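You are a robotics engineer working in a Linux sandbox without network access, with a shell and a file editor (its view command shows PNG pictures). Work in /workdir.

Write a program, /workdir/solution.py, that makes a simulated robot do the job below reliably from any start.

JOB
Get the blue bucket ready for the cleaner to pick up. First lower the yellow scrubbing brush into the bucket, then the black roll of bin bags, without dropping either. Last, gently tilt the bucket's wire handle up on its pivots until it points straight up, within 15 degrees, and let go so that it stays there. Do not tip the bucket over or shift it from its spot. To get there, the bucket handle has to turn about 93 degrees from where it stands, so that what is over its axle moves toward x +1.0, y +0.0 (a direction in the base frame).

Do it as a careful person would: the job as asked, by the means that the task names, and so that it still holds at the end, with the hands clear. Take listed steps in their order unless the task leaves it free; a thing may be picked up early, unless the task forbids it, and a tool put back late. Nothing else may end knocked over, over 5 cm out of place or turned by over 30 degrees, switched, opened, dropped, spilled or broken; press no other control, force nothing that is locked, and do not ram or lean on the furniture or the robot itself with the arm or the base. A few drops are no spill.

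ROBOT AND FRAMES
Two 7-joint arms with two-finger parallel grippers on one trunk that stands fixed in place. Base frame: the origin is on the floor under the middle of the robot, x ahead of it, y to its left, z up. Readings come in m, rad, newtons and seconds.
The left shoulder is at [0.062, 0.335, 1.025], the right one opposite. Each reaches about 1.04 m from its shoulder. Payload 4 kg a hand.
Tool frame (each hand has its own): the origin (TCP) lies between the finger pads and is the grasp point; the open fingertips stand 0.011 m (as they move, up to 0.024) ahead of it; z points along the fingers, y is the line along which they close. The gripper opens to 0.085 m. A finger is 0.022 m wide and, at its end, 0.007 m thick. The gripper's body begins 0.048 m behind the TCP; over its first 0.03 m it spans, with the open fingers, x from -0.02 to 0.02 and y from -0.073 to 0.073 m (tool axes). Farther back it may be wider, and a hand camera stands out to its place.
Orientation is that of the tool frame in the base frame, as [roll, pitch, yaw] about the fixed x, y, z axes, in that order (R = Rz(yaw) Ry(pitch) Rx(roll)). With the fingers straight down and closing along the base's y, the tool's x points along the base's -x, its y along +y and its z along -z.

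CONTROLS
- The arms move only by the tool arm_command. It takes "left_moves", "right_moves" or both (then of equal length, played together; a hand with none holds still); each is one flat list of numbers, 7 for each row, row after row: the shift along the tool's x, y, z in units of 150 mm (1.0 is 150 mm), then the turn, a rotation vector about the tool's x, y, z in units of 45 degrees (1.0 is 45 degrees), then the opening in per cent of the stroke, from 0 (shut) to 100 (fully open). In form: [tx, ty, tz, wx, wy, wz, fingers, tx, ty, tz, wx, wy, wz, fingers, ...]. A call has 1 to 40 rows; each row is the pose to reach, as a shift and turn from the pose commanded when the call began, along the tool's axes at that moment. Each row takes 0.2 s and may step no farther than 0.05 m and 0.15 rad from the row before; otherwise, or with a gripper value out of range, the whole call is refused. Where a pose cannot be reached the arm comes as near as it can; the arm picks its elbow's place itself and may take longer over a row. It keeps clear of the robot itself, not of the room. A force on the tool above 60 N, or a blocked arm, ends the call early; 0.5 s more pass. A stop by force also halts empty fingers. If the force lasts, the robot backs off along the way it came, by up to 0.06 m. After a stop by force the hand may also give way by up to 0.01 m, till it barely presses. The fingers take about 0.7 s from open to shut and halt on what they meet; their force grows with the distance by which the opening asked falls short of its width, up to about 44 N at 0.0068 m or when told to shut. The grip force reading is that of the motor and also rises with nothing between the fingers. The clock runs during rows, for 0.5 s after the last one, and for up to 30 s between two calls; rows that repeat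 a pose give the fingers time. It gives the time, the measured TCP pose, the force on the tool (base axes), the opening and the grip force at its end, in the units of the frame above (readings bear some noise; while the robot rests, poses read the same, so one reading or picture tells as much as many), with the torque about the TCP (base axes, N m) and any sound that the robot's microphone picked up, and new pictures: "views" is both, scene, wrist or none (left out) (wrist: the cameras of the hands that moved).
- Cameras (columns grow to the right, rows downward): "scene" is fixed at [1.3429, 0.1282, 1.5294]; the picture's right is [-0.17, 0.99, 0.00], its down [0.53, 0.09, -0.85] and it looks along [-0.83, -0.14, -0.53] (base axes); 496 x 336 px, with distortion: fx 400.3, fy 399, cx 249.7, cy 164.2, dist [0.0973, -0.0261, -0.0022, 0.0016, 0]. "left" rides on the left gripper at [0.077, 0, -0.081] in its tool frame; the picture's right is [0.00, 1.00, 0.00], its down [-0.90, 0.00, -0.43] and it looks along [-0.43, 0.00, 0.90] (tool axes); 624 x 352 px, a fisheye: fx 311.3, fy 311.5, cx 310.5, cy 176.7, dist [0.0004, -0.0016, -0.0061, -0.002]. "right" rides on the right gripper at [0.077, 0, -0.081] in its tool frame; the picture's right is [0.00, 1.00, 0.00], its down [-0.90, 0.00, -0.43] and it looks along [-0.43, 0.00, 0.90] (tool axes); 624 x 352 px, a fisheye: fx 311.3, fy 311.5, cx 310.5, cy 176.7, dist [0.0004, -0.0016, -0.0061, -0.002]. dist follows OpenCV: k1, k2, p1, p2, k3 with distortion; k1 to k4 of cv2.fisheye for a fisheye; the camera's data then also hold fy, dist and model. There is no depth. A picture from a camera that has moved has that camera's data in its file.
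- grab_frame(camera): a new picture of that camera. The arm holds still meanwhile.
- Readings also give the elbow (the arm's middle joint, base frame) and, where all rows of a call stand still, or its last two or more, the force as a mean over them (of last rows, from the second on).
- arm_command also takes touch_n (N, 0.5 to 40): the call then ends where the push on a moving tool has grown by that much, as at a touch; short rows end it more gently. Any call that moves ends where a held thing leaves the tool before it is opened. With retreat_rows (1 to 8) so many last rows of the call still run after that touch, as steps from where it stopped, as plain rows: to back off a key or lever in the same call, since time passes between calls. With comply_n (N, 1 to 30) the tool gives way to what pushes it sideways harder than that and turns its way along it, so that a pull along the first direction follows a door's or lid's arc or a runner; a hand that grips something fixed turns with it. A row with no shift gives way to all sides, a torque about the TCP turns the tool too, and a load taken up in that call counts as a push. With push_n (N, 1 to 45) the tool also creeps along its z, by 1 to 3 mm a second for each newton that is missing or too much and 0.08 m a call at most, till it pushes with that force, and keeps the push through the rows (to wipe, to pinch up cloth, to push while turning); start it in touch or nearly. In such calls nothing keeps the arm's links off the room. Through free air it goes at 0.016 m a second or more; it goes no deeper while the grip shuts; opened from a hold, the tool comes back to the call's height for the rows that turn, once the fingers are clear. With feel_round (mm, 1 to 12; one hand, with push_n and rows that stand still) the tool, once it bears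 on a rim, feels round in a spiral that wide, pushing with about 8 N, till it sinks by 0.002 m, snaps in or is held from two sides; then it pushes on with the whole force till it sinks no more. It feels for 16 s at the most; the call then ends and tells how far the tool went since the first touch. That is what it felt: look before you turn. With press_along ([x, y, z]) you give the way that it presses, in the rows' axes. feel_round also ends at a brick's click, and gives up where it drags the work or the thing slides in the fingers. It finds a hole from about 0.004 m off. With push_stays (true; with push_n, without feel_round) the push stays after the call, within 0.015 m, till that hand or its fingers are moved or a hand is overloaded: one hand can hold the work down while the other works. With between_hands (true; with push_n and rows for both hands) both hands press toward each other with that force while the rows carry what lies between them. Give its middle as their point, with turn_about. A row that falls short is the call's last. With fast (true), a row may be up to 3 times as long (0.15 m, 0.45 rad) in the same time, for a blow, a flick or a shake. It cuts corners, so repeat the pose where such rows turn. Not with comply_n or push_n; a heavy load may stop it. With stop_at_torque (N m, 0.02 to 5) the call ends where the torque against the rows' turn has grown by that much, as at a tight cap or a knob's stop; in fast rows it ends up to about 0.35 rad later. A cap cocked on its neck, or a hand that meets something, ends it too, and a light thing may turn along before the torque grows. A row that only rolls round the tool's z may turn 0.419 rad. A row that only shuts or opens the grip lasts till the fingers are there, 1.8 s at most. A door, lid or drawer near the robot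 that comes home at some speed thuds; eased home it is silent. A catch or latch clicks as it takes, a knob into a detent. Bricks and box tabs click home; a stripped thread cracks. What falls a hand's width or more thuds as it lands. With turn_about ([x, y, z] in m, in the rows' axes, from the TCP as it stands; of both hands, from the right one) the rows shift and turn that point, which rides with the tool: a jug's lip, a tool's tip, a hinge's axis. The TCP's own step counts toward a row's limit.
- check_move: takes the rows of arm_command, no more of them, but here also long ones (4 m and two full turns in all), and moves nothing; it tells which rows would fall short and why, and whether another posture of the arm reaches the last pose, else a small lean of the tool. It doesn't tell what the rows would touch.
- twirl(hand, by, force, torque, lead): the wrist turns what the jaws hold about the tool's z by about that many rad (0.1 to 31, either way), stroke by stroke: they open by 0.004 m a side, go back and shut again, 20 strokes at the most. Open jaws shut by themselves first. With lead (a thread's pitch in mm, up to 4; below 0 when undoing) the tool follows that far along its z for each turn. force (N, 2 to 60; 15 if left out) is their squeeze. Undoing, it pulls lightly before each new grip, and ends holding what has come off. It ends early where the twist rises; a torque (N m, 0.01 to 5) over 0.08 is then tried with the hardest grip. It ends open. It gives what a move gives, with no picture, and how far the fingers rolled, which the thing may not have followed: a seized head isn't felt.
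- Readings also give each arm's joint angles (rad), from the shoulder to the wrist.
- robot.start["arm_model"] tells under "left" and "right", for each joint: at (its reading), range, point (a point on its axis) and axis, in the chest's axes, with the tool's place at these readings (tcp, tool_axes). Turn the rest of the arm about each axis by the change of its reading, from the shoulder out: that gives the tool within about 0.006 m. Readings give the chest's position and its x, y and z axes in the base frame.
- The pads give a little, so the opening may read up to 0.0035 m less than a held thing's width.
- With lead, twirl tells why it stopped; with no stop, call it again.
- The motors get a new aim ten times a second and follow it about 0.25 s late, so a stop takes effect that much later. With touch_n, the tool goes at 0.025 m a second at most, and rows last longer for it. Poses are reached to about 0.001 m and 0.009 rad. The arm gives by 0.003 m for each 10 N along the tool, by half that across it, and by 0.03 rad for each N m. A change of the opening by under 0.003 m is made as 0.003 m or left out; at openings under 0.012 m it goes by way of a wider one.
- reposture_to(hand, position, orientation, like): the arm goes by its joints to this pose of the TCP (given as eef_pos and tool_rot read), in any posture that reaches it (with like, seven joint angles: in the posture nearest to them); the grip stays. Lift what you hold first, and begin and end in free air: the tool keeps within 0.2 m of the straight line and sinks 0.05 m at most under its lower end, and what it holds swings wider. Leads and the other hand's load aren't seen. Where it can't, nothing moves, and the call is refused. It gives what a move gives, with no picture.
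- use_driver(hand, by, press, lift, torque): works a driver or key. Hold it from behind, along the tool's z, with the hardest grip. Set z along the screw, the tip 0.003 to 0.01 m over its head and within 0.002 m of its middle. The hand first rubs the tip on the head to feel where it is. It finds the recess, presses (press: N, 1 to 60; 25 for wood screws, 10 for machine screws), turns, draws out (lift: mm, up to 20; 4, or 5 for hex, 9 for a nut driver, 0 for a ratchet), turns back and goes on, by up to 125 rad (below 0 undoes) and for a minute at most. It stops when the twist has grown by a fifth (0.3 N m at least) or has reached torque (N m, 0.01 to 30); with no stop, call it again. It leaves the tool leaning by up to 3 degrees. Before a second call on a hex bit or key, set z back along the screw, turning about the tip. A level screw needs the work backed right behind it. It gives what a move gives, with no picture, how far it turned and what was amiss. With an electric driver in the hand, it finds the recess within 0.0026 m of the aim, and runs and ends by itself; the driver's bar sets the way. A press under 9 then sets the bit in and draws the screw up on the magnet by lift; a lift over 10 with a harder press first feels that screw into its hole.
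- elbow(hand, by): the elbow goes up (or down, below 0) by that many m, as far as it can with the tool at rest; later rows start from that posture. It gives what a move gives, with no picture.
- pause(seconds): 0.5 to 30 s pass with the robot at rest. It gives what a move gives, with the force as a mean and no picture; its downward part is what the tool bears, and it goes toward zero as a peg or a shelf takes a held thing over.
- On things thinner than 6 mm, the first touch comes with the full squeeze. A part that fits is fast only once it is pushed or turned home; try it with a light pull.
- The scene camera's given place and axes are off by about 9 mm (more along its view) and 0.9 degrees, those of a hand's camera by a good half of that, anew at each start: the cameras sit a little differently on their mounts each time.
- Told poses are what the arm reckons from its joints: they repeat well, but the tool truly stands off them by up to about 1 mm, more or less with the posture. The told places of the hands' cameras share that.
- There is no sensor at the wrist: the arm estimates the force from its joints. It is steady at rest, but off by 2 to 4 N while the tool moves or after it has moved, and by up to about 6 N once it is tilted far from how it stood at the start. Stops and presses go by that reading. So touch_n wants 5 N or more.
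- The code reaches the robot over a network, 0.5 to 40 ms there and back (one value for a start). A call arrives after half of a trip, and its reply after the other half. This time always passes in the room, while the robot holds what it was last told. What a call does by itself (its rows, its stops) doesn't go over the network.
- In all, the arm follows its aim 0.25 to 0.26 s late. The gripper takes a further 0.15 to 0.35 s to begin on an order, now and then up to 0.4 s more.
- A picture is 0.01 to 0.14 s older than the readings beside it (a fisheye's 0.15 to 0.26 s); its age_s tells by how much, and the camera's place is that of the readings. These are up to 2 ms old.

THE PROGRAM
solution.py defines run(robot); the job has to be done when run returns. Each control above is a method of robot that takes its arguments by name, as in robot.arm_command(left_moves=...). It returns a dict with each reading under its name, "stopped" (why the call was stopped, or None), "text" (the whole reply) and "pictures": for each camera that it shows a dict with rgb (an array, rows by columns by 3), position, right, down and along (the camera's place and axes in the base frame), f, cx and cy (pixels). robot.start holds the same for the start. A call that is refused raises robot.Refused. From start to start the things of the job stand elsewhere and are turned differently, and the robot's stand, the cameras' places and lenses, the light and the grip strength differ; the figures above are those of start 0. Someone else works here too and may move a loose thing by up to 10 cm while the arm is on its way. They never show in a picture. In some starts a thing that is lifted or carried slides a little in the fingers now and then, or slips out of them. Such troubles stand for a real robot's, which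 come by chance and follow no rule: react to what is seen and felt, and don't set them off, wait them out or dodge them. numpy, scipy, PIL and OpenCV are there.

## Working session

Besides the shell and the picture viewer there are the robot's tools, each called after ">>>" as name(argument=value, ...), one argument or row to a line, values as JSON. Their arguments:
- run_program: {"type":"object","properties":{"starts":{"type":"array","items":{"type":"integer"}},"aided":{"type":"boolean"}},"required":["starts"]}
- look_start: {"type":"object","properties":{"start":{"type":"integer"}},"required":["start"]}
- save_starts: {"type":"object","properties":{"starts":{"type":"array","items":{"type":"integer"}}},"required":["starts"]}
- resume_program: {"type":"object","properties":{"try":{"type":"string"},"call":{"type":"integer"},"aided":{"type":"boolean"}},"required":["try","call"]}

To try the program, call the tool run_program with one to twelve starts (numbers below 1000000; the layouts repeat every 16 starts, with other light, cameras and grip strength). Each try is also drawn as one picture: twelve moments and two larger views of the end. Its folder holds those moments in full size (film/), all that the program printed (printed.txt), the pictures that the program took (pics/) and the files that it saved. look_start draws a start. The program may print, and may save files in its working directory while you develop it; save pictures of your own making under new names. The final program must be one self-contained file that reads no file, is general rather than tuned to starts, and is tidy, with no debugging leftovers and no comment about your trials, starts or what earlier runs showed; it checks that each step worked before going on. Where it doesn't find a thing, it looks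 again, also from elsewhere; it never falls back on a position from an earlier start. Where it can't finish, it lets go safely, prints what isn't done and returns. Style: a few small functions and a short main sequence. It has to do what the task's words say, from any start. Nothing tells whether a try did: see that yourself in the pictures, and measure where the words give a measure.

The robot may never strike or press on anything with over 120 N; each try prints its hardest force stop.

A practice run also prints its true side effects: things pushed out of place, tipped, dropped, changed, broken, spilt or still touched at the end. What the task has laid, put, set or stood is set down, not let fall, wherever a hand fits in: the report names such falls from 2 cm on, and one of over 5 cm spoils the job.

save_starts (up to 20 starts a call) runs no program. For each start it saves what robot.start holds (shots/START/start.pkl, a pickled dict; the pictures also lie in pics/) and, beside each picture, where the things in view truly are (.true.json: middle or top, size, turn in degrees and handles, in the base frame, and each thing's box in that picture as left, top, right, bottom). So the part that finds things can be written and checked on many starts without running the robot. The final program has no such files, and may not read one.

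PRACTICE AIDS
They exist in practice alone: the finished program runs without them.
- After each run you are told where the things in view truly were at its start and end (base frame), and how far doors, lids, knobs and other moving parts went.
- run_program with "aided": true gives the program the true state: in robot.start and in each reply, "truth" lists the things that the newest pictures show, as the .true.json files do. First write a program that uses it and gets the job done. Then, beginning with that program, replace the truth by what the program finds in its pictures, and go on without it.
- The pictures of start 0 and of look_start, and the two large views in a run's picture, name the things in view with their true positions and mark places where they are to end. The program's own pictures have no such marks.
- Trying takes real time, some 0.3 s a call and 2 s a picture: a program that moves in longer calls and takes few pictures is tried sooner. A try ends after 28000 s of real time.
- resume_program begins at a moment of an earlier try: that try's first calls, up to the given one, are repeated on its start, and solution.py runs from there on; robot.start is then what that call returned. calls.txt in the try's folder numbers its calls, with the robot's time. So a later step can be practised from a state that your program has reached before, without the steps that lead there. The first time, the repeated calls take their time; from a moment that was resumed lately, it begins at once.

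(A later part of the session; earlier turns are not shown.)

>>> run_program(
  starts=[13,3,12,1,8,15],
  aided=true,
)

```text
start 13: the program ran to its end; ended at 213 s after 102 calls; force stops 0; side effects: none; picture: runs/010_start13/film.png
truly, at the start (base frame, m): scrubbing brush middle [0.735, 0.211, 0.762], turned -53.0 degrees; bucket middle [0.74, -0.083, 0.852], turned -90.0 degrees; banded roll of bin bags middle [0.728, -0.465, 0.815], turned 140.0 degrees; bucket handle middle [0.607, -0.084, 0.958], turned to 93.0 degrees (shut 93.0, open -93.0)
truly, at the end (base frame, m): scrubbing brush middle [0.728, -0.095, 0.766], turned -50.0 degrees; bucket middle [0.74, -0.083, 0.852], turned -90.0 degrees; banded roll of bin bags middle [0.785, -0.043, 0.819], turned 176.0 degrees; bucket handle middle [0.742, -0.083, 1.098], turned to -0.6 degrees (shut 93.0, open -93.0)
truly, parts that move: bucket handle turns from 93 (shut) to -93 (open) degrees: 93 at the start, -0.6 to 93 on the way, -0.6 at the end; stamp drawer slides from 0 (shut) to 380 (open) mm: 0 at the start, 0 to 0 on the way, 0 at the end; punnet drawer slides from 0 (shut) to 380 (open) mm: 0 at the start, 0 to 0 on the way, 0 at the end; tare key slides from 0 (shut) to 2 (open) mm: -0 at the start, -0 to -0 on the way, -0 at the end; scale power key slides from 0 (shut) to 2 (open) mm: -0 at the start, -0 to -0 on the way, -0 at the end; cloth drawer slides from 0 (shut) to 380 (open) mm: 0 at the start, 0 to 0 on the way, 0 at the end; emergency stop slides from 0 (shut) to 7 (open) mm: 0 at the start, 0 to 0 on the way, 0 at the end; inspection light switch turns from 0 (shut) to 90 (open) degrees: 0 at the start, 0 to 0 on the way, 0 at the end
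Done: brush and roll are in the bucket, and its handle stands upright.

start 3: the program ran to its end; ended at 217 s after 102 calls; force stops 0; side effects: none; picture: runs/010_start3/film.png
truly, at the start (base frame, m): scrubbing brush middle [0.731, 0.413, 0.762], turned -168.0 degrees; bucket middle [0.72, 0.05, 0.852], turned -90.0 degrees; banded roll of bin bags middle [0.689, -0.154, 0.815], turned -3.0 degrees; bucket handle middle [0.587, 0.05, 0.958], turned to 93.0 degrees (shut 93.0, open -93.0)
truly, at the end (base frame, m): scrubbing brush middle [0.712, 0.033, 0.766], turned 138.0 degrees; bucket middle [0.72, 0.05, 0.852], turned -90.0 degrees; banded roll of bin bags middle [0.756, 0.09, 0.819], turned -25.0 degrees; bucket handle middle [0.721, 0.05, 1.098], turned to -0.3 degrees (shut 93.0, open -93.0)
truly, parts that move: bucket handle turns from 93 (shut) to -93 (open) degrees: 93 at the start, -0.3 to 93 on the way, -0.3 at the end; stamp drawer slides from 0 (shut) to 380 (open) mm: 0 at the start, 0 to 0 on the way, 0 at the end; print button slides from 0 (shut) to 3 (open) mm: -0 at the start, -0 to -0 on the way, -0 at the end; stop button slides from 0 (shut) to 3 (open) mm: -0 at the start, -0 to -0 on the way, -0 at the end; start button slides from 0 (shut) to 3 (open) mm: -0 at the start, -0 to -0 on the way, -0 at the end; label drawer slides from 0 (shut) to 380 (open) mm: 0 at the start, 0 to 0 on the way, 0 at the end; jog button slides from 0 (shut) to 3 (open) mm: -0 at the start, -0 to -0 on the way, -0 at the end; punnet drawer slides from 0 (shut) to 380 (open) mm: 0 at the start, 0 to 0 on the way, 0 at the end
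Done: brush and roll are in the bucket, and its handle stands upright.

start 12: the program ran to its end; ended at 213 s after 102 calls; force stops 0; side effects: none; picture: runs/010_start12/film.png
truly, at the start (base frame, m): scrubbing brush middle [0.617, 0.28, 0.762], turned -27.0 degrees; bucket middle [0.627, -0.149, 0.852], turned 0.0 degrees; banded roll of bin bags middle [0.692, -0.381, 0.815], turned -178.0 degrees; bucket handle middle [0.626, -0.282, 0.958], turned to 93.0 degrees (shut 93.0, open -93.0)
truly, at the end (base frame, m): scrubbing brush middle [0.615, -0.16, 0.766], turned -57.0 degrees; bucket middle [0.627, -0.149, 0.852], turned 0.0 degrees; banded roll of bin bags middle [0.673, -0.118, 0.819], turned 136.0 degrees; bucket handle middle [0.627, -0.148, 1.098], turned to -0.3 degrees (shut 93.0, open -93.0)
truly, parts that move: bucket handle turns from 93 (shut) to -93 (open) degrees: 93 at the start, -0.3 to 93 on the way, -0.3 at the end; stamp drawer slides from 0 (shut) to 380 (open) mm: 0 at the start, 0 to 0 on the way, 0 at the end; label drawer slides from 0 (shut) to 380 (open) mm: 0 at the start, 0 to 0 on the way, 0 at the end; punnet drawer slides from 0 (shut) to 380 (open) mm: 0 at the start, 0 to 0 on the way, 0 at the end; tare key slides from 0 (shut) to 2 (open) mm: -0 at the start, -0 to -0 on the way, -0 at the end; scale power key slides from 0 (shut) to 2 (open) mm: -0 at the start, -0 to -0 on the way, -0 at the end; emergency stop slides from 0 (shut) to 7 (open) mm: 0 at the start, 0 to 0 on the way, 0 at the end
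Done: brush and roll are in the bucket, and its handle stands upright.

start 1: the program ran to its end; ended at 235 s after 118 calls; force stops 0; side effects: none; picture: runs/010_start1/film.png
truly, at the start (base frame, m): scrubbing brush middle [0.603, 0.409, 0.762], turned -3.0 degrees; bucket middle [0.67, -0.05, 0.852], turned -90.0 degrees; banded roll of bin bags middle [0.69, -0.495, 0.815], turned 46.0 degrees; bucket handle middle [0.537, -0.05, 0.958], turned to 93.0 degrees (shut 93.0, open -93.0)
truly, at the end (base frame, m): scrubbing brush middle [0.657, -0.061, 0.766], turned -49.0 degrees; bucket middle [0.67, -0.05, 0.852], turned -90.0 degrees; banded roll of bin bags middle [0.712, -0.012, 0.819], turned 88.0 degrees; bucket handle middle [0.672, -0.05, 1.098], turned to -0.7 degrees (shut 93.0, open -93.0)
truly, parts that move: bucket handle turns from 93 (shut) to -93 (open) degrees: 93 at the start, -0.7 to 93 on the way, -0.7 at the end; stamp drawer slides from 0 (shut) to 380 (open) mm: 0 at the start, 0 to 0 on the way, 0 at the end; label drawer slides from 0 (shut) to 380 (open) mm: 0 at the start, 0 to 0 on the way, 0 at the end; print button slides from 0 (shut) to 3 (open) mm: -0 at the start, -0 to -0 on the way, -0 at the end; punnet drawer slides from 0 (shut) to 380 (open) mm: 0 at the start, 0 to 0 on the way, 0 at the end; emergency stop slides from 0 (shut) to 7 (open) mm: 0 at the start, 0 to 0 on the way, 0 at the end; inspection light switch turns from 0 (shut) to 90 (open) degrees: 0 at the start, 0 to 0 on the way, 0 at the end; tare key slides from 0 (shut) to 2 (open) mm: -0 at the start, -0 to -0 on the way, -0 at the end
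Done: brush and roll are in the bucket, and its handle stands upright.

start 8: the program ran to its end; ended at 243 s after 121 calls; force stops 0; side effects: none; picture: runs/010_start8/film.png
truly, at the start (base frame, m): scrubbing brush middle [0.623, 0.442, 0.762], turned 69.0 degrees; bucket middle [0.67, 0.0, 0.852], turned -90.0 degrees; banded roll of bin bags middle [0.559, -0.435, 0.815], turned -150.0 degrees; bucket handle middle [0.537, 0.0, 0.958], turned to 93.0 degrees (shut 93.0, open -93.0)
truly, at the end (base frame, m): scrubbing brush middle [0.657, -0.018, 0.766], turned -48.0 degrees; bucket middle [0.67, 0.0, 0.852], turned -90.0 degrees; banded roll of bin bags middle [0.711, 0.042, 0.819], turned -108.0 degrees; bucket handle middle [0.671, 0.0, 1.098], turned to -0.4 degrees (shut 93.0, open -93.0)
truly, parts that move: bucket handle turns from 93 (shut) to -93 (open) degrees: 93 at the start, -0.4 to 93 on the way, -0.4 at the end; stamp drawer slides from 0 (shut) to 380 (open) mm: 0 at the start, 0 to 0 on the way, 0 at the end; label drawer slides from 0 (shut) to 380 (open) mm: 0 at the start, 0 to 0 on the way, 0 at the end; print button slides from 0 (shut) to 3 (open) mm: -0 at the start, -0 to -0 on the way, -0 at the end; punnet drawer slides from 0 (shut) to 380 (open) mm: 0 at the start, 0 to 0 on the way, 0 at the end; emergency stop slides from 0 (shut) to 7 (open) mm: 0 at the start, 0 to 0 on the way, 0 at the end; inspection light switch turns from 0 (shut) to 90 (open) degrees: 0 at the start, 0 to 0 on the way, 0 at the end; tare key slides from 0 (shut) to 2 (open) mm: -0 at the start, -0 to -0 on the way, -0 at the end
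Done: brush and roll are in the bucket, and its handle stands upright.

start 15: the program ran to its end; ended at 262 s after 127 calls; force stops 0; side effects: none; picture: runs/010_start15/film.png
truly, at the start (base frame, m): scrubbing brush middle [0.741, 0.452, 0.762], turned -28.0 degrees; bucket middle [0.77, 0.0, 0.852], turned -90.0 degrees; banded roll of bin bags middle [0.643, -0.427, 0.815], turned 158.0 degrees; bucket handle middle [0.637, 0.0, 0.958], turned to 93.0 degrees (shut 93.0, open -93.0)
truly, at the end (base frame, m): scrubbing brush middle [0.756, -0.015, 0.766], turned -45.0 degrees; bucket middle [0.77, 0.0, 0.852], turned -90.0 degrees; banded roll of bin bags middle [0.812, 0.042, 0.819], turned -162.0 degrees; bucket handle middle [0.77, 0.0, 1.098], turned to 0.0 degrees (shut 93.0, open -93.0)
truly, parts that move: bucket handle turns from 93 (shut) to -93 (open) degrees: 93 at the start, 0 to 93 on the way, 0 at the end; stamp drawer slides from 0 (shut) to 380 (open) mm: 0 at the start, 0 to 0 on the way, 0 at the end; label drawer slides from 0 (shut) to 380 (open) mm: 0 at the start, 0 to 0 on the way, 0 at the end; print button slides from 0 (shut) to 3 (open) mm: -0 at the start, -0 to -0 on the way, -0 at the end; start button slides from 0 (shut) to 3 (open) mm: -0 at the start, -0 to -0 on the way, -0 at the end; stop button slides from 0 (shut) to 3 (open) mm: -0 at the start, -0 to -0 on the way, -0 at the end; punnet drawer slides from 0 (shut) to 380 (open) mm: 0 at the start, 0 to 0 on the way, 0 at the end; emergency stop slides from 0 (shut) to 7 (open) mm: 0 at the start, 0 to 0 on the way, 0 at the end
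Done: brush and roll are in the bucket, and its handle stands upright.
```

```bash
cd /workdir/dev; ls; cat mk.sh; wc main.py; cat wrap.py
```

```text
aided1.py
aided2.py
cal.pkl
cal003.npy
cam.py
data.py
fitrim.py
fitrim2.py
held.py
main.py
mk.sh
motion.py
moves.py
off.py
show.py
t1.py
t2.py
t3.py
t4.py
t5.py
vision.py
wrap.py
#!/bin/bash
cd /workdir/dev; cat main.py "$@" > ../solution.py; python3 -m py_compile ../solution.py && rm -rf ../__pycache__
  780  4410 37117 main.py


# ================================================================ development logging
import pickle, time, sys, traceback
LOG, TR, T0 = [], {}, [0]
np.set_printoptions(precision=3, suppress=True, linewidth=200)
OUT = []
def say(*a):
    OUT.append(' '.join(str(x) for x in a))
def _who():
    f = sys._getframe(2); names = []
    while f:
        if f.f_code.co_name in ('find', 'survey', 'pick_up', 'lower_in', 'lies_in', 'raise_handle', 'set_down', 'park', 'put_back', 'carry'):
            t = f.f_locals.get('thing'); names.append(f.f_code.co_name + (':' + t.name[:5] if t is not None else ''))
        f = f.f_back
    return names[0] if names else ''
def _truth(r):
    for t in r.get('truth', []): TR[t['name']] = t
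_play = Arm.play
def play(self, poses, **o):
    ok = _play(self, poses, **o); r = self.reply; _truth(r)
    e = self.pose[:3, 3] - poses[-1][:3, 3]
    extra = [(k, v) for k, v in r.items() if 'reach' in k or 'sound' in k or 'heard' in k]
    say(self.side[0], _who(), 't', r['t'], 'n', len(poses), 'p', self.pose[:3, 3], 'err', np.round(e * 1000).astype(int), 'op', self.opening, 'F', r[self.side + '_contact_force'], 'q', np.round(r[self.side + '_joint angles'], 1).tolist(), (r['stopped'] or '')[:110], extra or '', '' if ok else 'NOT-OK')
    LOG.append(dict({k: v for k, v in r.items() if k != 'pictures'}, tag=_who(), side=self.side, goal=poses[-1], ok=ok, options=o))
    return ok
Arm.play = play
_pinit = Picture.__init__
def pinit(self, data, arm=None):
    _pinit(self, data, arm)
    if arm: _truth(arm.reply)
    rec = dict({k: v for k, v in (arm.reply if arm else {}).items() if k != 'pictures'}, tag=_who(), side=arm.side if arm else 'scene', mount=self.mount.copy(), truth=list(TR.values()))
    rec['pics'] = {rec['side']: dict(data, rgb=cv2.imencode('.png', data['rgb'])[1].tobytes())}
    LOG.append(rec); say('   picture', sum('pics' in r for r in LOG) - 1, rec['side'], rec['tag'])
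Picture.__init__ = pinit
NAME = {'brush': 'scrubbing brush', 'bucket': 'bucket', 'roll of bin bags': 'banded roll of bin bags'}
def _err(thing, pose):
    t = TR.get(NAME[thing.name])
    if pose is None: return ''
    s = f'{pose[:3, 3]} yaw {bearing(pose[:3, 0]) / DEG:.0f}'
    if t is None: return s
    c = TR['bucket handle']['pivot'] if thing.name == 'bucket' and 'bucket handle' in TR else t['centre']
    return s + f" err {np.round((pose[:3, 3] - [*c[:2], t['foot_top_z'][0]]) * 1000, 1)} true yaw {t['yaw']} tilt {t['tilt']}"
_locate = Thing.locate
def locate(self, picture, levels):
    t = time.process_time(); q, p = _locate(self, picture, levels)
    say('   locate', self.name, round(q, 2), _err(self, p), 'cpu', round(time.process_time() - t, 1)); return q, p
Thing.locate = locate
_track = track
def track(thing, picture, *a, **k):
    m = _track(thing, picture, *a, **k)
    say('   track', thing.name, 'moved', round(m, 4), 'q', round(match(thing, thing.pose, [picture]), 2), _err(thing, thing.pose)); return m
_survey = survey
def survey(arm, bucket):
    ok = _survey(arm, bucket); say('   survey', ok, _err(bucket, bucket.pose), arm.mount * 1000); return ok
_lies = lies_in
def lies_in(*a):
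    ok = _lies(*a); say('   lies_in', ok); return ok
_angle = handle_angle
def handle_angle(*a):
    v = _angle(*a); say('   handle', None if v is None else round(v / DEG, 1), 'true', TR.get('bucket handle', {}).get('now')); return v
_park = Arm.park
def park(self):
    was = self.parked; _park(self)
    if not was: say('   parked', self.side, self.reply['t'], self.pose[:3, 3], np.round(self.reply[self.side + '_joint angles'], 2), self.reply['stopped'] or '')
Arm.park = park
_run = run
def run(robot):
    _truth(robot.start)
    try:
        _run(robot)
    except Exception:
        say(traceback.format_exc()); print(traceback.format_exc()[-900:])
    finally:
        pickle.dump(LOG, open('log.pkl', 'wb')); open('log.txt', 'w').write('\n'.join(OUT) + '\n')
```

```bash
cd /workdir/dev; sed -n 1,420p main.py
```

```text
"""Lowers the brush and then the roll of bin bags into the bucket, and stands the bucket's handle up."""
import itertools

import cv2
import numpy as np
from scipy import ndimage
from scipy.spatial import ConvexHull
from scipy.spatial.transform import Rotation

UP = np.array([0.0, 0.0, 1.0])
DEG = np.pi / 180

# Sizes in metres; heights are over the counter.
BUCKET_TOP, BUCKET_FLOOR, FLOOR_RADIUS, MOUTH_RADIUS = 0.265, 0.004, 0.100, 0.128
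PIVOT_HEIGHT, HANDLE_RADIUS, GRIP_RADIUS, GRIP_LENGTH = 0.245, 0.146, 0.0095, 0.082
ROLL_RADIUS, ROLL_LENGTH, BAND_WIDTH = 0.0256, 0.190, 0.082
UPPER_ARM, FOREARM, WRIST_TO_TCP, STROKE = 0.421, 0.314, 0.310, 0.085
CAMERA_AT, CAMERA_ALONG = np.array([0.077, 0, -0.081]), np.array([-0.43, 0, 0.9])

CAMERA_MOUNT_DOUBT = np.array([0.004, 0.004, 0.004, 0.007, 0.007, 0.007])
RESTING_JOINTS = [-0.55, 0.25, 0.0, 1.2, 0.0, 1.4, 0.0]


class Unfinished(Exception):
    """A step cannot be done."""


# ---------------------------------------------------------------- geometry

def heading(angle):
    return np.array([np.cos(angle), np.sin(angle), 0.0])


def bearing(vector):
    return np.arctan2(vector[1], vector[0])


def wrap(angle):
    return (angle + np.pi) % (2 * np.pi) - np.pi


def unit(vectors):
    return vectors / (np.linalg.norm(vectors, axis=-1, keepdims=True) + 1e-12)


def turn(vector):
    return Rotation.from_rotvec(vector).as_matrix()


def frame(position=(0, 0, 0), axes=np.eye(3)):
    pose = np.eye(4)
    pose[:3, :3], pose[:3, 3] = axes, position
    return pose


def nudge(six):
    return frame(six[:3], turn(six[3:]))


def apply(pose, points):
    return np.asarray(points) @ pose[:3, :3].T + pose[:3, 3]


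def shifted(pose, by):
    return frame(by) @ pose


def raised(pose, height):
    return shifted(pose, max(height - pose[2, 3], 0) * UP)


def tool_axes(yaw, lean=0.0, roll=0.0):
    """Fingers down and camera toward `yaw`; `lean` swings the fingertips that way."""
    return turn(yaw * UP) @ turn([0, -lean, 0]) @ turn([np.pi + roll, 0, 0])


def box_edges(x, y, z):
    corners = np.array(list(itertools.product(x, y, z)))
    return np.vstack([np.linspace(a, b, 2 + int(np.linalg.norm(b - a) / 0.02))
                      for a, b in itertools.combinations(corners, 2) if np.sum(a != b) == 1])


def rings(radii, heights, count=24):
    around = np.array([heading(a) for a in np.arange(count) * 2 * np.pi / count])
    return np.vstack([r * around + h * UP for r, h in np.broadcast(radii, heights)])


def disc(radius, spacing):
    steps = np.arange(-radius, radius, spacing)
    return np.array([(x, y, 0) for x in steps for y in steps if np.hypot(x, y) < radius])


def fingertip(opening):
    """How far the fingertips stand ahead of the TCP."""
    return 0.024 - 0.013 * (opening / STROKE) ** 2.2


def finger_parts(opening):
    half = opening / 2
    finger = [box_edges((-0.011, 0.011), (half, half + 0.012), (-0.025, fingertip(opening))),
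              box_edges((-0.02, 0.02), (half + 0.005, half + 0.033), (-0.05, -0.024)),
              box_edges((-0.01, 0.01), (0.02, 0.066 + 0.1 * opening), (-0.095, -0.052))]
    return finger + [part * (1, -1, 1) for part in finger]


def hand_outline(opening):
    plug = box_edges((-0.055, -0.03), (-0.02, 0.02), (-0.122, -0.083))
    camera = box_edges((0.066, 0.1), (-0.014, 0.014), (-0.115, -0.081))
    module = box_edges((0.04, 0.08), (-0.046, 0.046), (-0.162, -0.138))
    wrist = rings(0.04, -np.arange(0.1, 0.28, 0.02), 12)
    return np.vstack([*finger_parts(opening), plug, camera, module, wrist])


# ---------------------------------------------------------------- pictures

class Picture:
    """A camera's picture, as maps of how blue, yellow, black and white each pixel is."""

    def __init__(self, data, arm=None):
        self.told = frame(data["position"], np.transpose([data["right"], data["down"], data["along"]]))
        self.mount = arm.mount if arm else np.zeros(6)
        self.focal, self.middle = np.array([data["f"], data.get("fy", data["f"])]), np.array([data["cx"], data["cy"]])
        fisheye, terms = data.get("model") == "fisheye", np.array(data.get("dist", np.zeros(5)))
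        self.angles = np.linspace(0, 1.5 if fisheye else 1.0, 600)
        plain, terms = (self.angles, terms[:4]) if fisheye else (np.tan(self.angles), terms[[0, 1, 4]])
        self.radii = np.maximum.accumulate(plain * np.polyval([*terms[::-1], 1], plain ** 2))

        red, green, blue = cv2.GaussianBlur(data["rgb"].astype(np.float32), (0, 0), 0.7).transpose(2, 0, 1)
        self.maps = {"blue": (blue - red) / 70,
                     "yellow": np.maximum(green - blue - np.abs(red - green), 0) / 70,
                     "black": -0.8 * np.log(np.maximum(red, blue) + 20),
                     "white": np.minimum(red, blue) / 160}
        rows, columns = np.indices(red.shape)
        hidden = np.uint8(fisheye & (np.hypot(columns - data["cx"], rows - data["cy"]) > 0.99 * data["f"]))
        for part in finger_parts(arm.opening) if arm else []:
            cv2.fillConvexPoly(hidden, self.shadow(apply(arm.pose, part)), 1)
        self.hidden = ndimage.binary_dilation(hidden, iterations=4)
        for values in self.maps.values():
            values[self.hidden] = np.nan

    @property
    def place(self):
        return self.told @ nudge(self.mount)

    def project(self, points, place=None):
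        local = apply(np.linalg.inv(self.place if place is None else place), points)
        angle = np.arctan2(np.hypot(local[..., :1], local[..., 1:2]), local[..., 2:])
        return self.middle + self.focal * unit(local[..., :2]) * np.interp(angle, self.angles, self.radii)

    def ray(self, pixel):
        flat = (pixel - self.middle) / self.focal
        angle = np.interp(np.linalg.norm(flat), self.radii, self.angles)
        return self.place[:3, :3] @ (np.sin(angle) * heading(bearing(flat)) + np.cos(angle) * UP)

    def shadow(self, points):
        return cv2.convexHull(np.int32(self.project(points)))

    def read(self, colour, pixels):
        return ndimage.map_coordinates(self.maps[colour], np.moveaxis(pixels, -1, 0)[::-1], order=1, cval=np.nan)

    def silhouette(self, parts, blanks):
        """Points on the joint outline of convex parts, and the outward directions there in the picture."""
        def flatten(points):
            local = apply(np.linalg.inv(self.place), points)
            return local / np.maximum(local[:, 2:], 0.01)

        hulls = [ConvexHull(flatten(part)[:, :2], qhull_options="QJ") for part in parts + blanks]
        pairs = []
        for part, hull in zip(parts, hulls):
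            loop = part[np.append(hull.vertices, hull.vertices[0])]
            marks = np.append(0, np.cumsum(np.linalg.norm(np.diff(self.project(loop), axis=0), axis=1) + 1e-3))
            at = np.arange(0, marks[-1], 4)[:, None] + (0, 0.5)
            pairs.append(np.stack([np.interp(at, marks, coordinate) for coordinate in loop.T], axis=-1))
        pairs = np.vstack(pairs)
        pairs = pairs[np.all([(flatten(pairs[:, 0]) @ h.equations.T).max(axis=1) > -0.002 for h in hulls], axis=0)]
        along = unit(self.project(pairs[:, 1]) - self.project(pairs[:, 0]))
        return pairs[:, 0], along[:, ::-1] * (1, -1)

    def edges(self, thing, pose, span):
        """Outline points, their normals, and how many pixels outward the thing's colour really ends.

        That is infinite where no edge is near, and NaN where the point is out of sight."""
        points, normals = self.silhouette(*([apply(pose, p) for p in parts] for parts in (thing.parts, thing.blanks)))
        steps = np.arange(-span - 3, span + 3.1, 0.5)
        profile = self.read(thing.colour, self.project(points)[:, None] + steps[:, None] * normals[:, None])
        drop = sum(np.roll(profile, k, axis=1) - np.roll(profile, -k, axis=1) for k in (1, 3, 6))[:, 6:-6] / 3
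        steps = steps[6:-6]
        best = np.argmax(np.nan_to_num(drop) * (1 - 0.4 * np.abs(steps) / span), axis=1)
        offsets = np.where(drop[np.arange(len(best)), best] > 0.2, steps[best], np.inf)
        return points, normals, np.where(np.isnan(drop[:, 2 * span]), np.nan, offsets)


def match(thing, pose, pictures, within=2):
    """The share of the thing's outline that the pictures bear out."""
    offsets = np.concatenate([picture.edges(thing, pose, 2 * within + 2)[2] for picture in pictures])
    return np.sum(np.abs(offsets) <= within) / max(np.sum(~np.isnan(offsets)), 0.45 * len(offsets), 1)


def refine(thing, pose, pictures, doubt, mount_doubt=np.zeros(6), widest=24):
    """Pulls the thing's outline onto the pictures' edges; with `mount_doubt` it corrects the camera's mount too."""
    scale, state, mount = np.append(doubt, mount_doubt), np.zeros(12), pictures[0].mount
    first, centre = mount.copy(), frame(apply(pose, thing.middle))

    def change(state):
        return centre @ nudge(state[:6] * doubt) @ np.linalg.inv(centre)

    for span in np.geomspace(widest, 4, 10).astype(int):
        stiffness, pull = np.eye(12), -state
        for picture in pictures:
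            points, normals, offsets = picture.edges(thing, change(state) @ pose, span)
            points, normals, offsets = (values[np.isfinite(offsets)] for values in (points, normals, offsets))
            points = apply(np.linalg.inv(change(state)), points)
            trials = [picture.project(apply(change(s), points), picture.told @ nudge(first + s[6:] * scale[6:]))
                      for s in state + np.vstack([np.zeros(12), 0.01 * np.eye(12)])]
            slopes = np.sum((trials[1:] - trials[0]) * normals, axis=2) / 0.01
            weights = 0.5 / (1 + (4 * offsets / span) ** 2)
            stiffness, pull = stiffness + slopes * weights @ slopes.T, pull + slopes @ (weights * offsets)
        state += np.linalg.solve(stiffness, pull)
        mount[:] = first + state[6:] * scale[6:]
    return change(state) @ pose


# ---------------------------------------------------------------- things

class Thing:
    """A rigid thing made of convex parts of one colour, and blank ones of another. Its origin is at its foot."""

    name, colour, turns, view_aside = "", "", [0.0], 0.0
    doubt = np.array([0.03, 0.03, 0.001, 0, 0, 0])

    def __init__(self, parts, blanks=()):
        self.parts, self.blanks, self.pose = list(parts), list(blanks), None
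        self.points = np.vstack(self.parts + self.blanks)
        self.middle = (self.points.min(axis=0) + self.points.max(axis=0)) / 2

    @property
    def foot(self):
        return self.pose[:3, 3]

    def guesses(self, picture, levels):
        """For the largest patches of the thing's colour, the standing poses that cover them best."""
        labels, _ = ndimage.label(picture.maps[self.colour] > 0.35)
        areas = np.bincount(labels.ravel())[1:]
        for index in np.argsort(-areas)[:min(3, np.sum(areas > 80))]:
            patch = ndimage.binary_fill_holes(labels == index + 1)
            ray, eye = picture.ray(np.argwhere(patch).mean(axis=0)[::-1]), picture.place[:3, 3]
            poses = [frame(eye + ray * (level + self.middle[2] - eye[2]) / ray[2] - self.middle[2] * UP, turn(a * UP))
                     for level in levels for a in self.turns if ray[2] < -0.1 and level + self.middle[2] < eye[2]]
            yield from sorted(poses, key=lambda pose: -self.overlap(pose, picture, patch))[:4]

    def overlap(self, pose, picture, patch):
        drawn = np.zeros(patch.shape, np.uint8)
        cv2.fillConvexPoly(drawn, picture.shadow(apply(pose, self.points)), 1)
        drawn = (drawn > 0) & ~picture.hidden
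        return np.sum(drawn & patch) / np.sum(drawn | patch)

    def fit(self, picture, starts, levels):
        """The best match in a picture, and its pose, for a thing that stands at one of these levels."""
        doubt = self.doubt + (0, 0, 0.1 * np.ptp(levels), 0, 0, 0)
        poses = [refine(self, pose, [picture], doubt, widest=widest) for pose in starts for widest in (10, 32)]
        poses = [pose for pose in poses if 0.3 < pose[0, 3] < 0.95]
        quality, pose = max(((match(self, pose, [picture]), pose) for pose in poses),
                            key=lambda found: found[0], default=(0, frame()))
        pose[2, 3] = np.clip(pose[2, 3], min(levels), max(levels))
        return quality, pose

    def locate(self, picture, levels):
        return self.fit(picture, self.guesses(picture, levels), levels)

    def clearance(self, points):
        """Least distance of each set of points from the thing's box."""
        local = apply(np.linalg.inv(self.pose), points) - self.middle
        return (np.abs(local) - np.ptp(self.points, axis=0) / 2).max(axis=-1).min(axis=-1)


class Bucket(Thing):
    """Its x points to the spout, and the handle's pivots lie along its y."""

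    name, colour = "bucket", "blue"

    def __init__(self):
        tube = np.arange(-90, 91, 45) * DEG
        lip = rings(0.1335 + 0.005 * np.cos(tube), BUCKET_TOP - 0.005 + 0.005 * np.sin(tube), 72)
        lip[:, :2] *= 1 + 0.072 * np.exp(-(np.arctan2(lip[:, 1:2], lip[:, :1]) / (15 * DEG)) ** 2)
        super().__init__([lip, rings([FLOOR_RADIUS + 0.002, MOUTH_RADIUS + 0.002], [0, BUCKET_TOP - 0.01], 48)])
        self.middle, self.contents = BUCKET_TOP / 2 * UP, []

    @property
    def rim(self):
        return self.foot + BUCKET_TOP * UP

    @property
    def headroom(self):
        """The height at which a hand passes freely."""
        return self.rim[2] + 0.09

    def clearance(self, points, inside=False):
        """Least distance of each set of points from the wall, or outside it also from the resting handle."""
        local = points - self.foot
        radius, over = np.hypot(local[..., 0], local[..., 1]), local[..., 2] - BUCKET_TOP
        wall = np.interp(over, [-BUCKET_TOP, 0], [FLOOR_RADIUS, MOUTH_RADIUS])
        gap = wall - radius if inside else radius - wall - np.interp(over, [-0.06, -0.04], [0.003, 0.03])
        return np.where((gap > 0) & (over > 0), np.hypot(gap, over), np.maximum(gap, over)).min(axis=-1)


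class Brush(Thing):
    name, colour, turns = "brush", "yellow", np.arange(0, 360, 20) * DEG
    width, aperture, doubt = 0.026, 0.044, np.array([0.03, 0.03, 0.001, 0, 0, 0.3])

    def __init__(self):
        side = [(-0.079, 0.016), (-0.077, 0.021), (-0.072, 0.0235), (0.038, 0.0305), (0.06, 0.023), (0.081, 0.004)]
        plate = np.array([(x, s * y, z) for x, y in side for s in (1, -1) for z in (0.022, 0.032)])
        section = rings(1, 0, 12)[:, [2, 0, 1]] * (0, 0.0125, 0.009)
        arch = [(-0.075, 0.062, 0.7), (-0.07, 0.07, 0.9), (-0.055, 0.075, 1),
                (0.035, 0.075, 1), (0.05, 0.07, 0.9), (0.058, 0.062, 0.7)]
        bar = np.vstack([section * size + (x, 0, z) for x, z, size in arch])
        posts = [rings(0.01, [0.035, 0.065], 8) + (x, 0, 0) for x in (-0.066, 0.05)]
        bristles = plate * (0.9, 0.8, 0) + 0.0005 * UP
        super().__init__([plate, bar, *posts])
        self.points = np.vstack([self.points, bristles])
        self.middle = 0.042 * UP

    def grasps(self, arm):
        """Costs and tool poses across the handle; the wrist tilts toward the robot, away from things behind."""
        point = apply(self.pose, [-0.005, 0, 0.083])
        for yaw in bearing(self.pose[:3, 0]) + np.array([0, np.pi]):
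            for roll in np.arange(-25, 26, 5) * DEG:
                axes = tool_axes(yaw, 0.33, roll)
                cost = 0.5 * abs(roll) + 3 * max(0.27 - axes[0, 2], 0) + 0.1 * abs(wrap(yaw - arm.facing(point)))
                yield cost, frame(point, axes)

    def berth(self, lane):
        """Where on the bucket's floor it should go, leaving room toward `lane`, and the tool's yaw there."""
        return -0.018 * heading(lane), lane - np.pi / 2


class Roll(Thing):
    name, colour, view_aside = "roll of bin bags", "black", 0.35
    width, aperture = 2 * ROLL_RADIUS, STROKE

    def __init__(self):
        end = rings(ROLL_RADIUS - np.array([0.002, 0, 0]), [0, 0.004, (ROLL_LENGTH - BAND_WIDTH) / 2])
        band = rings(ROLL_RADIUS, (ROLL_LENGTH + np.array([-1, 1]) * BAND_WIDTH) / 2)
        super().__init__([end, end * (1, 1, -1) + ROLL_LENGTH * UP], [band])

    def guesses(self, picture, levels):
        """The places on the counter where the picture shows two black ends with a light band between them."""
        x, y = np.meshgrid(np.arange(0.3, 0.95, 0.006), np.arange(-0.9, 0.9, 0.006))
        feet = np.stack([x, y, np.full(x.shape, levels[0])], axis=-1)
        front = unit((picture.place[:3, 3] - feet) * (1, 1, 0))

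        def black(height, forward, aside):
            points = feet + height * UP + ROLL_RADIUS * (forward * front + aside * np.cross(UP, front))
            return picture.read("black", picture.project(points))

        ends = np.min([black(h, 0.9, s) for h in (0.015, 0.04, 0.15, 0.175) for s in (-0.4, 0.4)], axis=0)
        band = np.median([black(h, 0.9, s) for h in (0.066, 0.095, 0.124) for s in (-0.4, 0.4)], axis=0)
        flanks = np.mean([np.fmax(black(h, 0, -1.5), black(h, 0, 1.5)) for h in (0.03, 0.16)], axis=0)
        score = np.nan_to_num(np.minimum(ends - band, ends - flanks + 0.4))
        peaks = (score == ndimage.maximum_filter(score, 9)) & (score > 0.25)
        return [frame(foot) for foot in feet[peaks][np.argsort(-score[peaks])[:3]]]

    def grasps(self, arm):
        point = self.foot + (ROLL_LENGTH - 0.03) * UP
        for twist in np.arange(-90, 91, 10) * DEG:
            yield 0.2 * abs(twist), frame(point, tool_axes(arm.facing(point) + twist, 0.52))

    def berth(self, lane):
        return 0.057 * heading(lane), lane - 0.25


class Grip(Thing):
    """The white grip on the bucket's wire handle; its frame is the handle's, with z from the pivots to the grip."""

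    name, colour = "handle", "white"

    def __init__(self):
        ends = np.array([-1, -0.9, 0.9, 1]) * GRIP_LENGTH / 2
        super().__init__([rings(GRIP_RADIUS * np.array([0.6, 1, 1, 0.6]), ends, 12)[:, [0, 2, 1]] + HANDLE_RADIUS * UP])


# ---------------------------------------------------------------- arms

class Arm:
    def __init__(self, robot, side):
        self.robot, self.side, self.reply = robot, side, robot.start
        self.outward = 1 if side == "left" else -1
        self.shoulder = np.add(robot.start["chest position"], robot.start["arm_model"][side]["point"][1])
        self.aperture, self.mount, self.parked = STROKE, np.zeros(6), False

    @property
    def pose(self):
        axes = Rotation.from_euler("xyz", self.reply[self.side + "_tool_rot"]).as_matrix()
        return frame(self.reply[self.side + "_eef_pos"], axes)

    @property
    def opening(self):
        return self.reply[self.side + "_opening"]

    def facing(self, point):
        return bearing(point - self.shoulder)

    def holds(self, thing):
        return self.aperture == 0 and abs(self.opening - thing.width) < 0.006

    def reaches(self, pose):
        """Whether the wrist is in range, and its bend within limits with the elbow up."""
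        wrist = apply(pose, -WRIST_TO_TCP * UP) - self.shoulder
        span = np.linalg.norm(wrist)
        if not 0.28 < span < UPPER_ARM + FOREARM - 0.015:
            return False
        dip = np.arccos((span ** 2 + FOREARM ** 2 - UPPER_ARM ** 2) / (2 * span * FOREARM))
        slope = np.arcsin(wrist[2] / span) - dip
        forearm = np.cos(slope) * heading(bearing(wrist)) + np.sin(slope) * UP
        return forearm @ pose[:3, 2] > np.cos(1.9)

    def leaned(self, pose, about):
        """The pose, swung about a point of the tool just as far as reach demands."""
        pivot = apply(pose, about)
        axis = heading(self.facing(pivot) - np.pi / 2)
```

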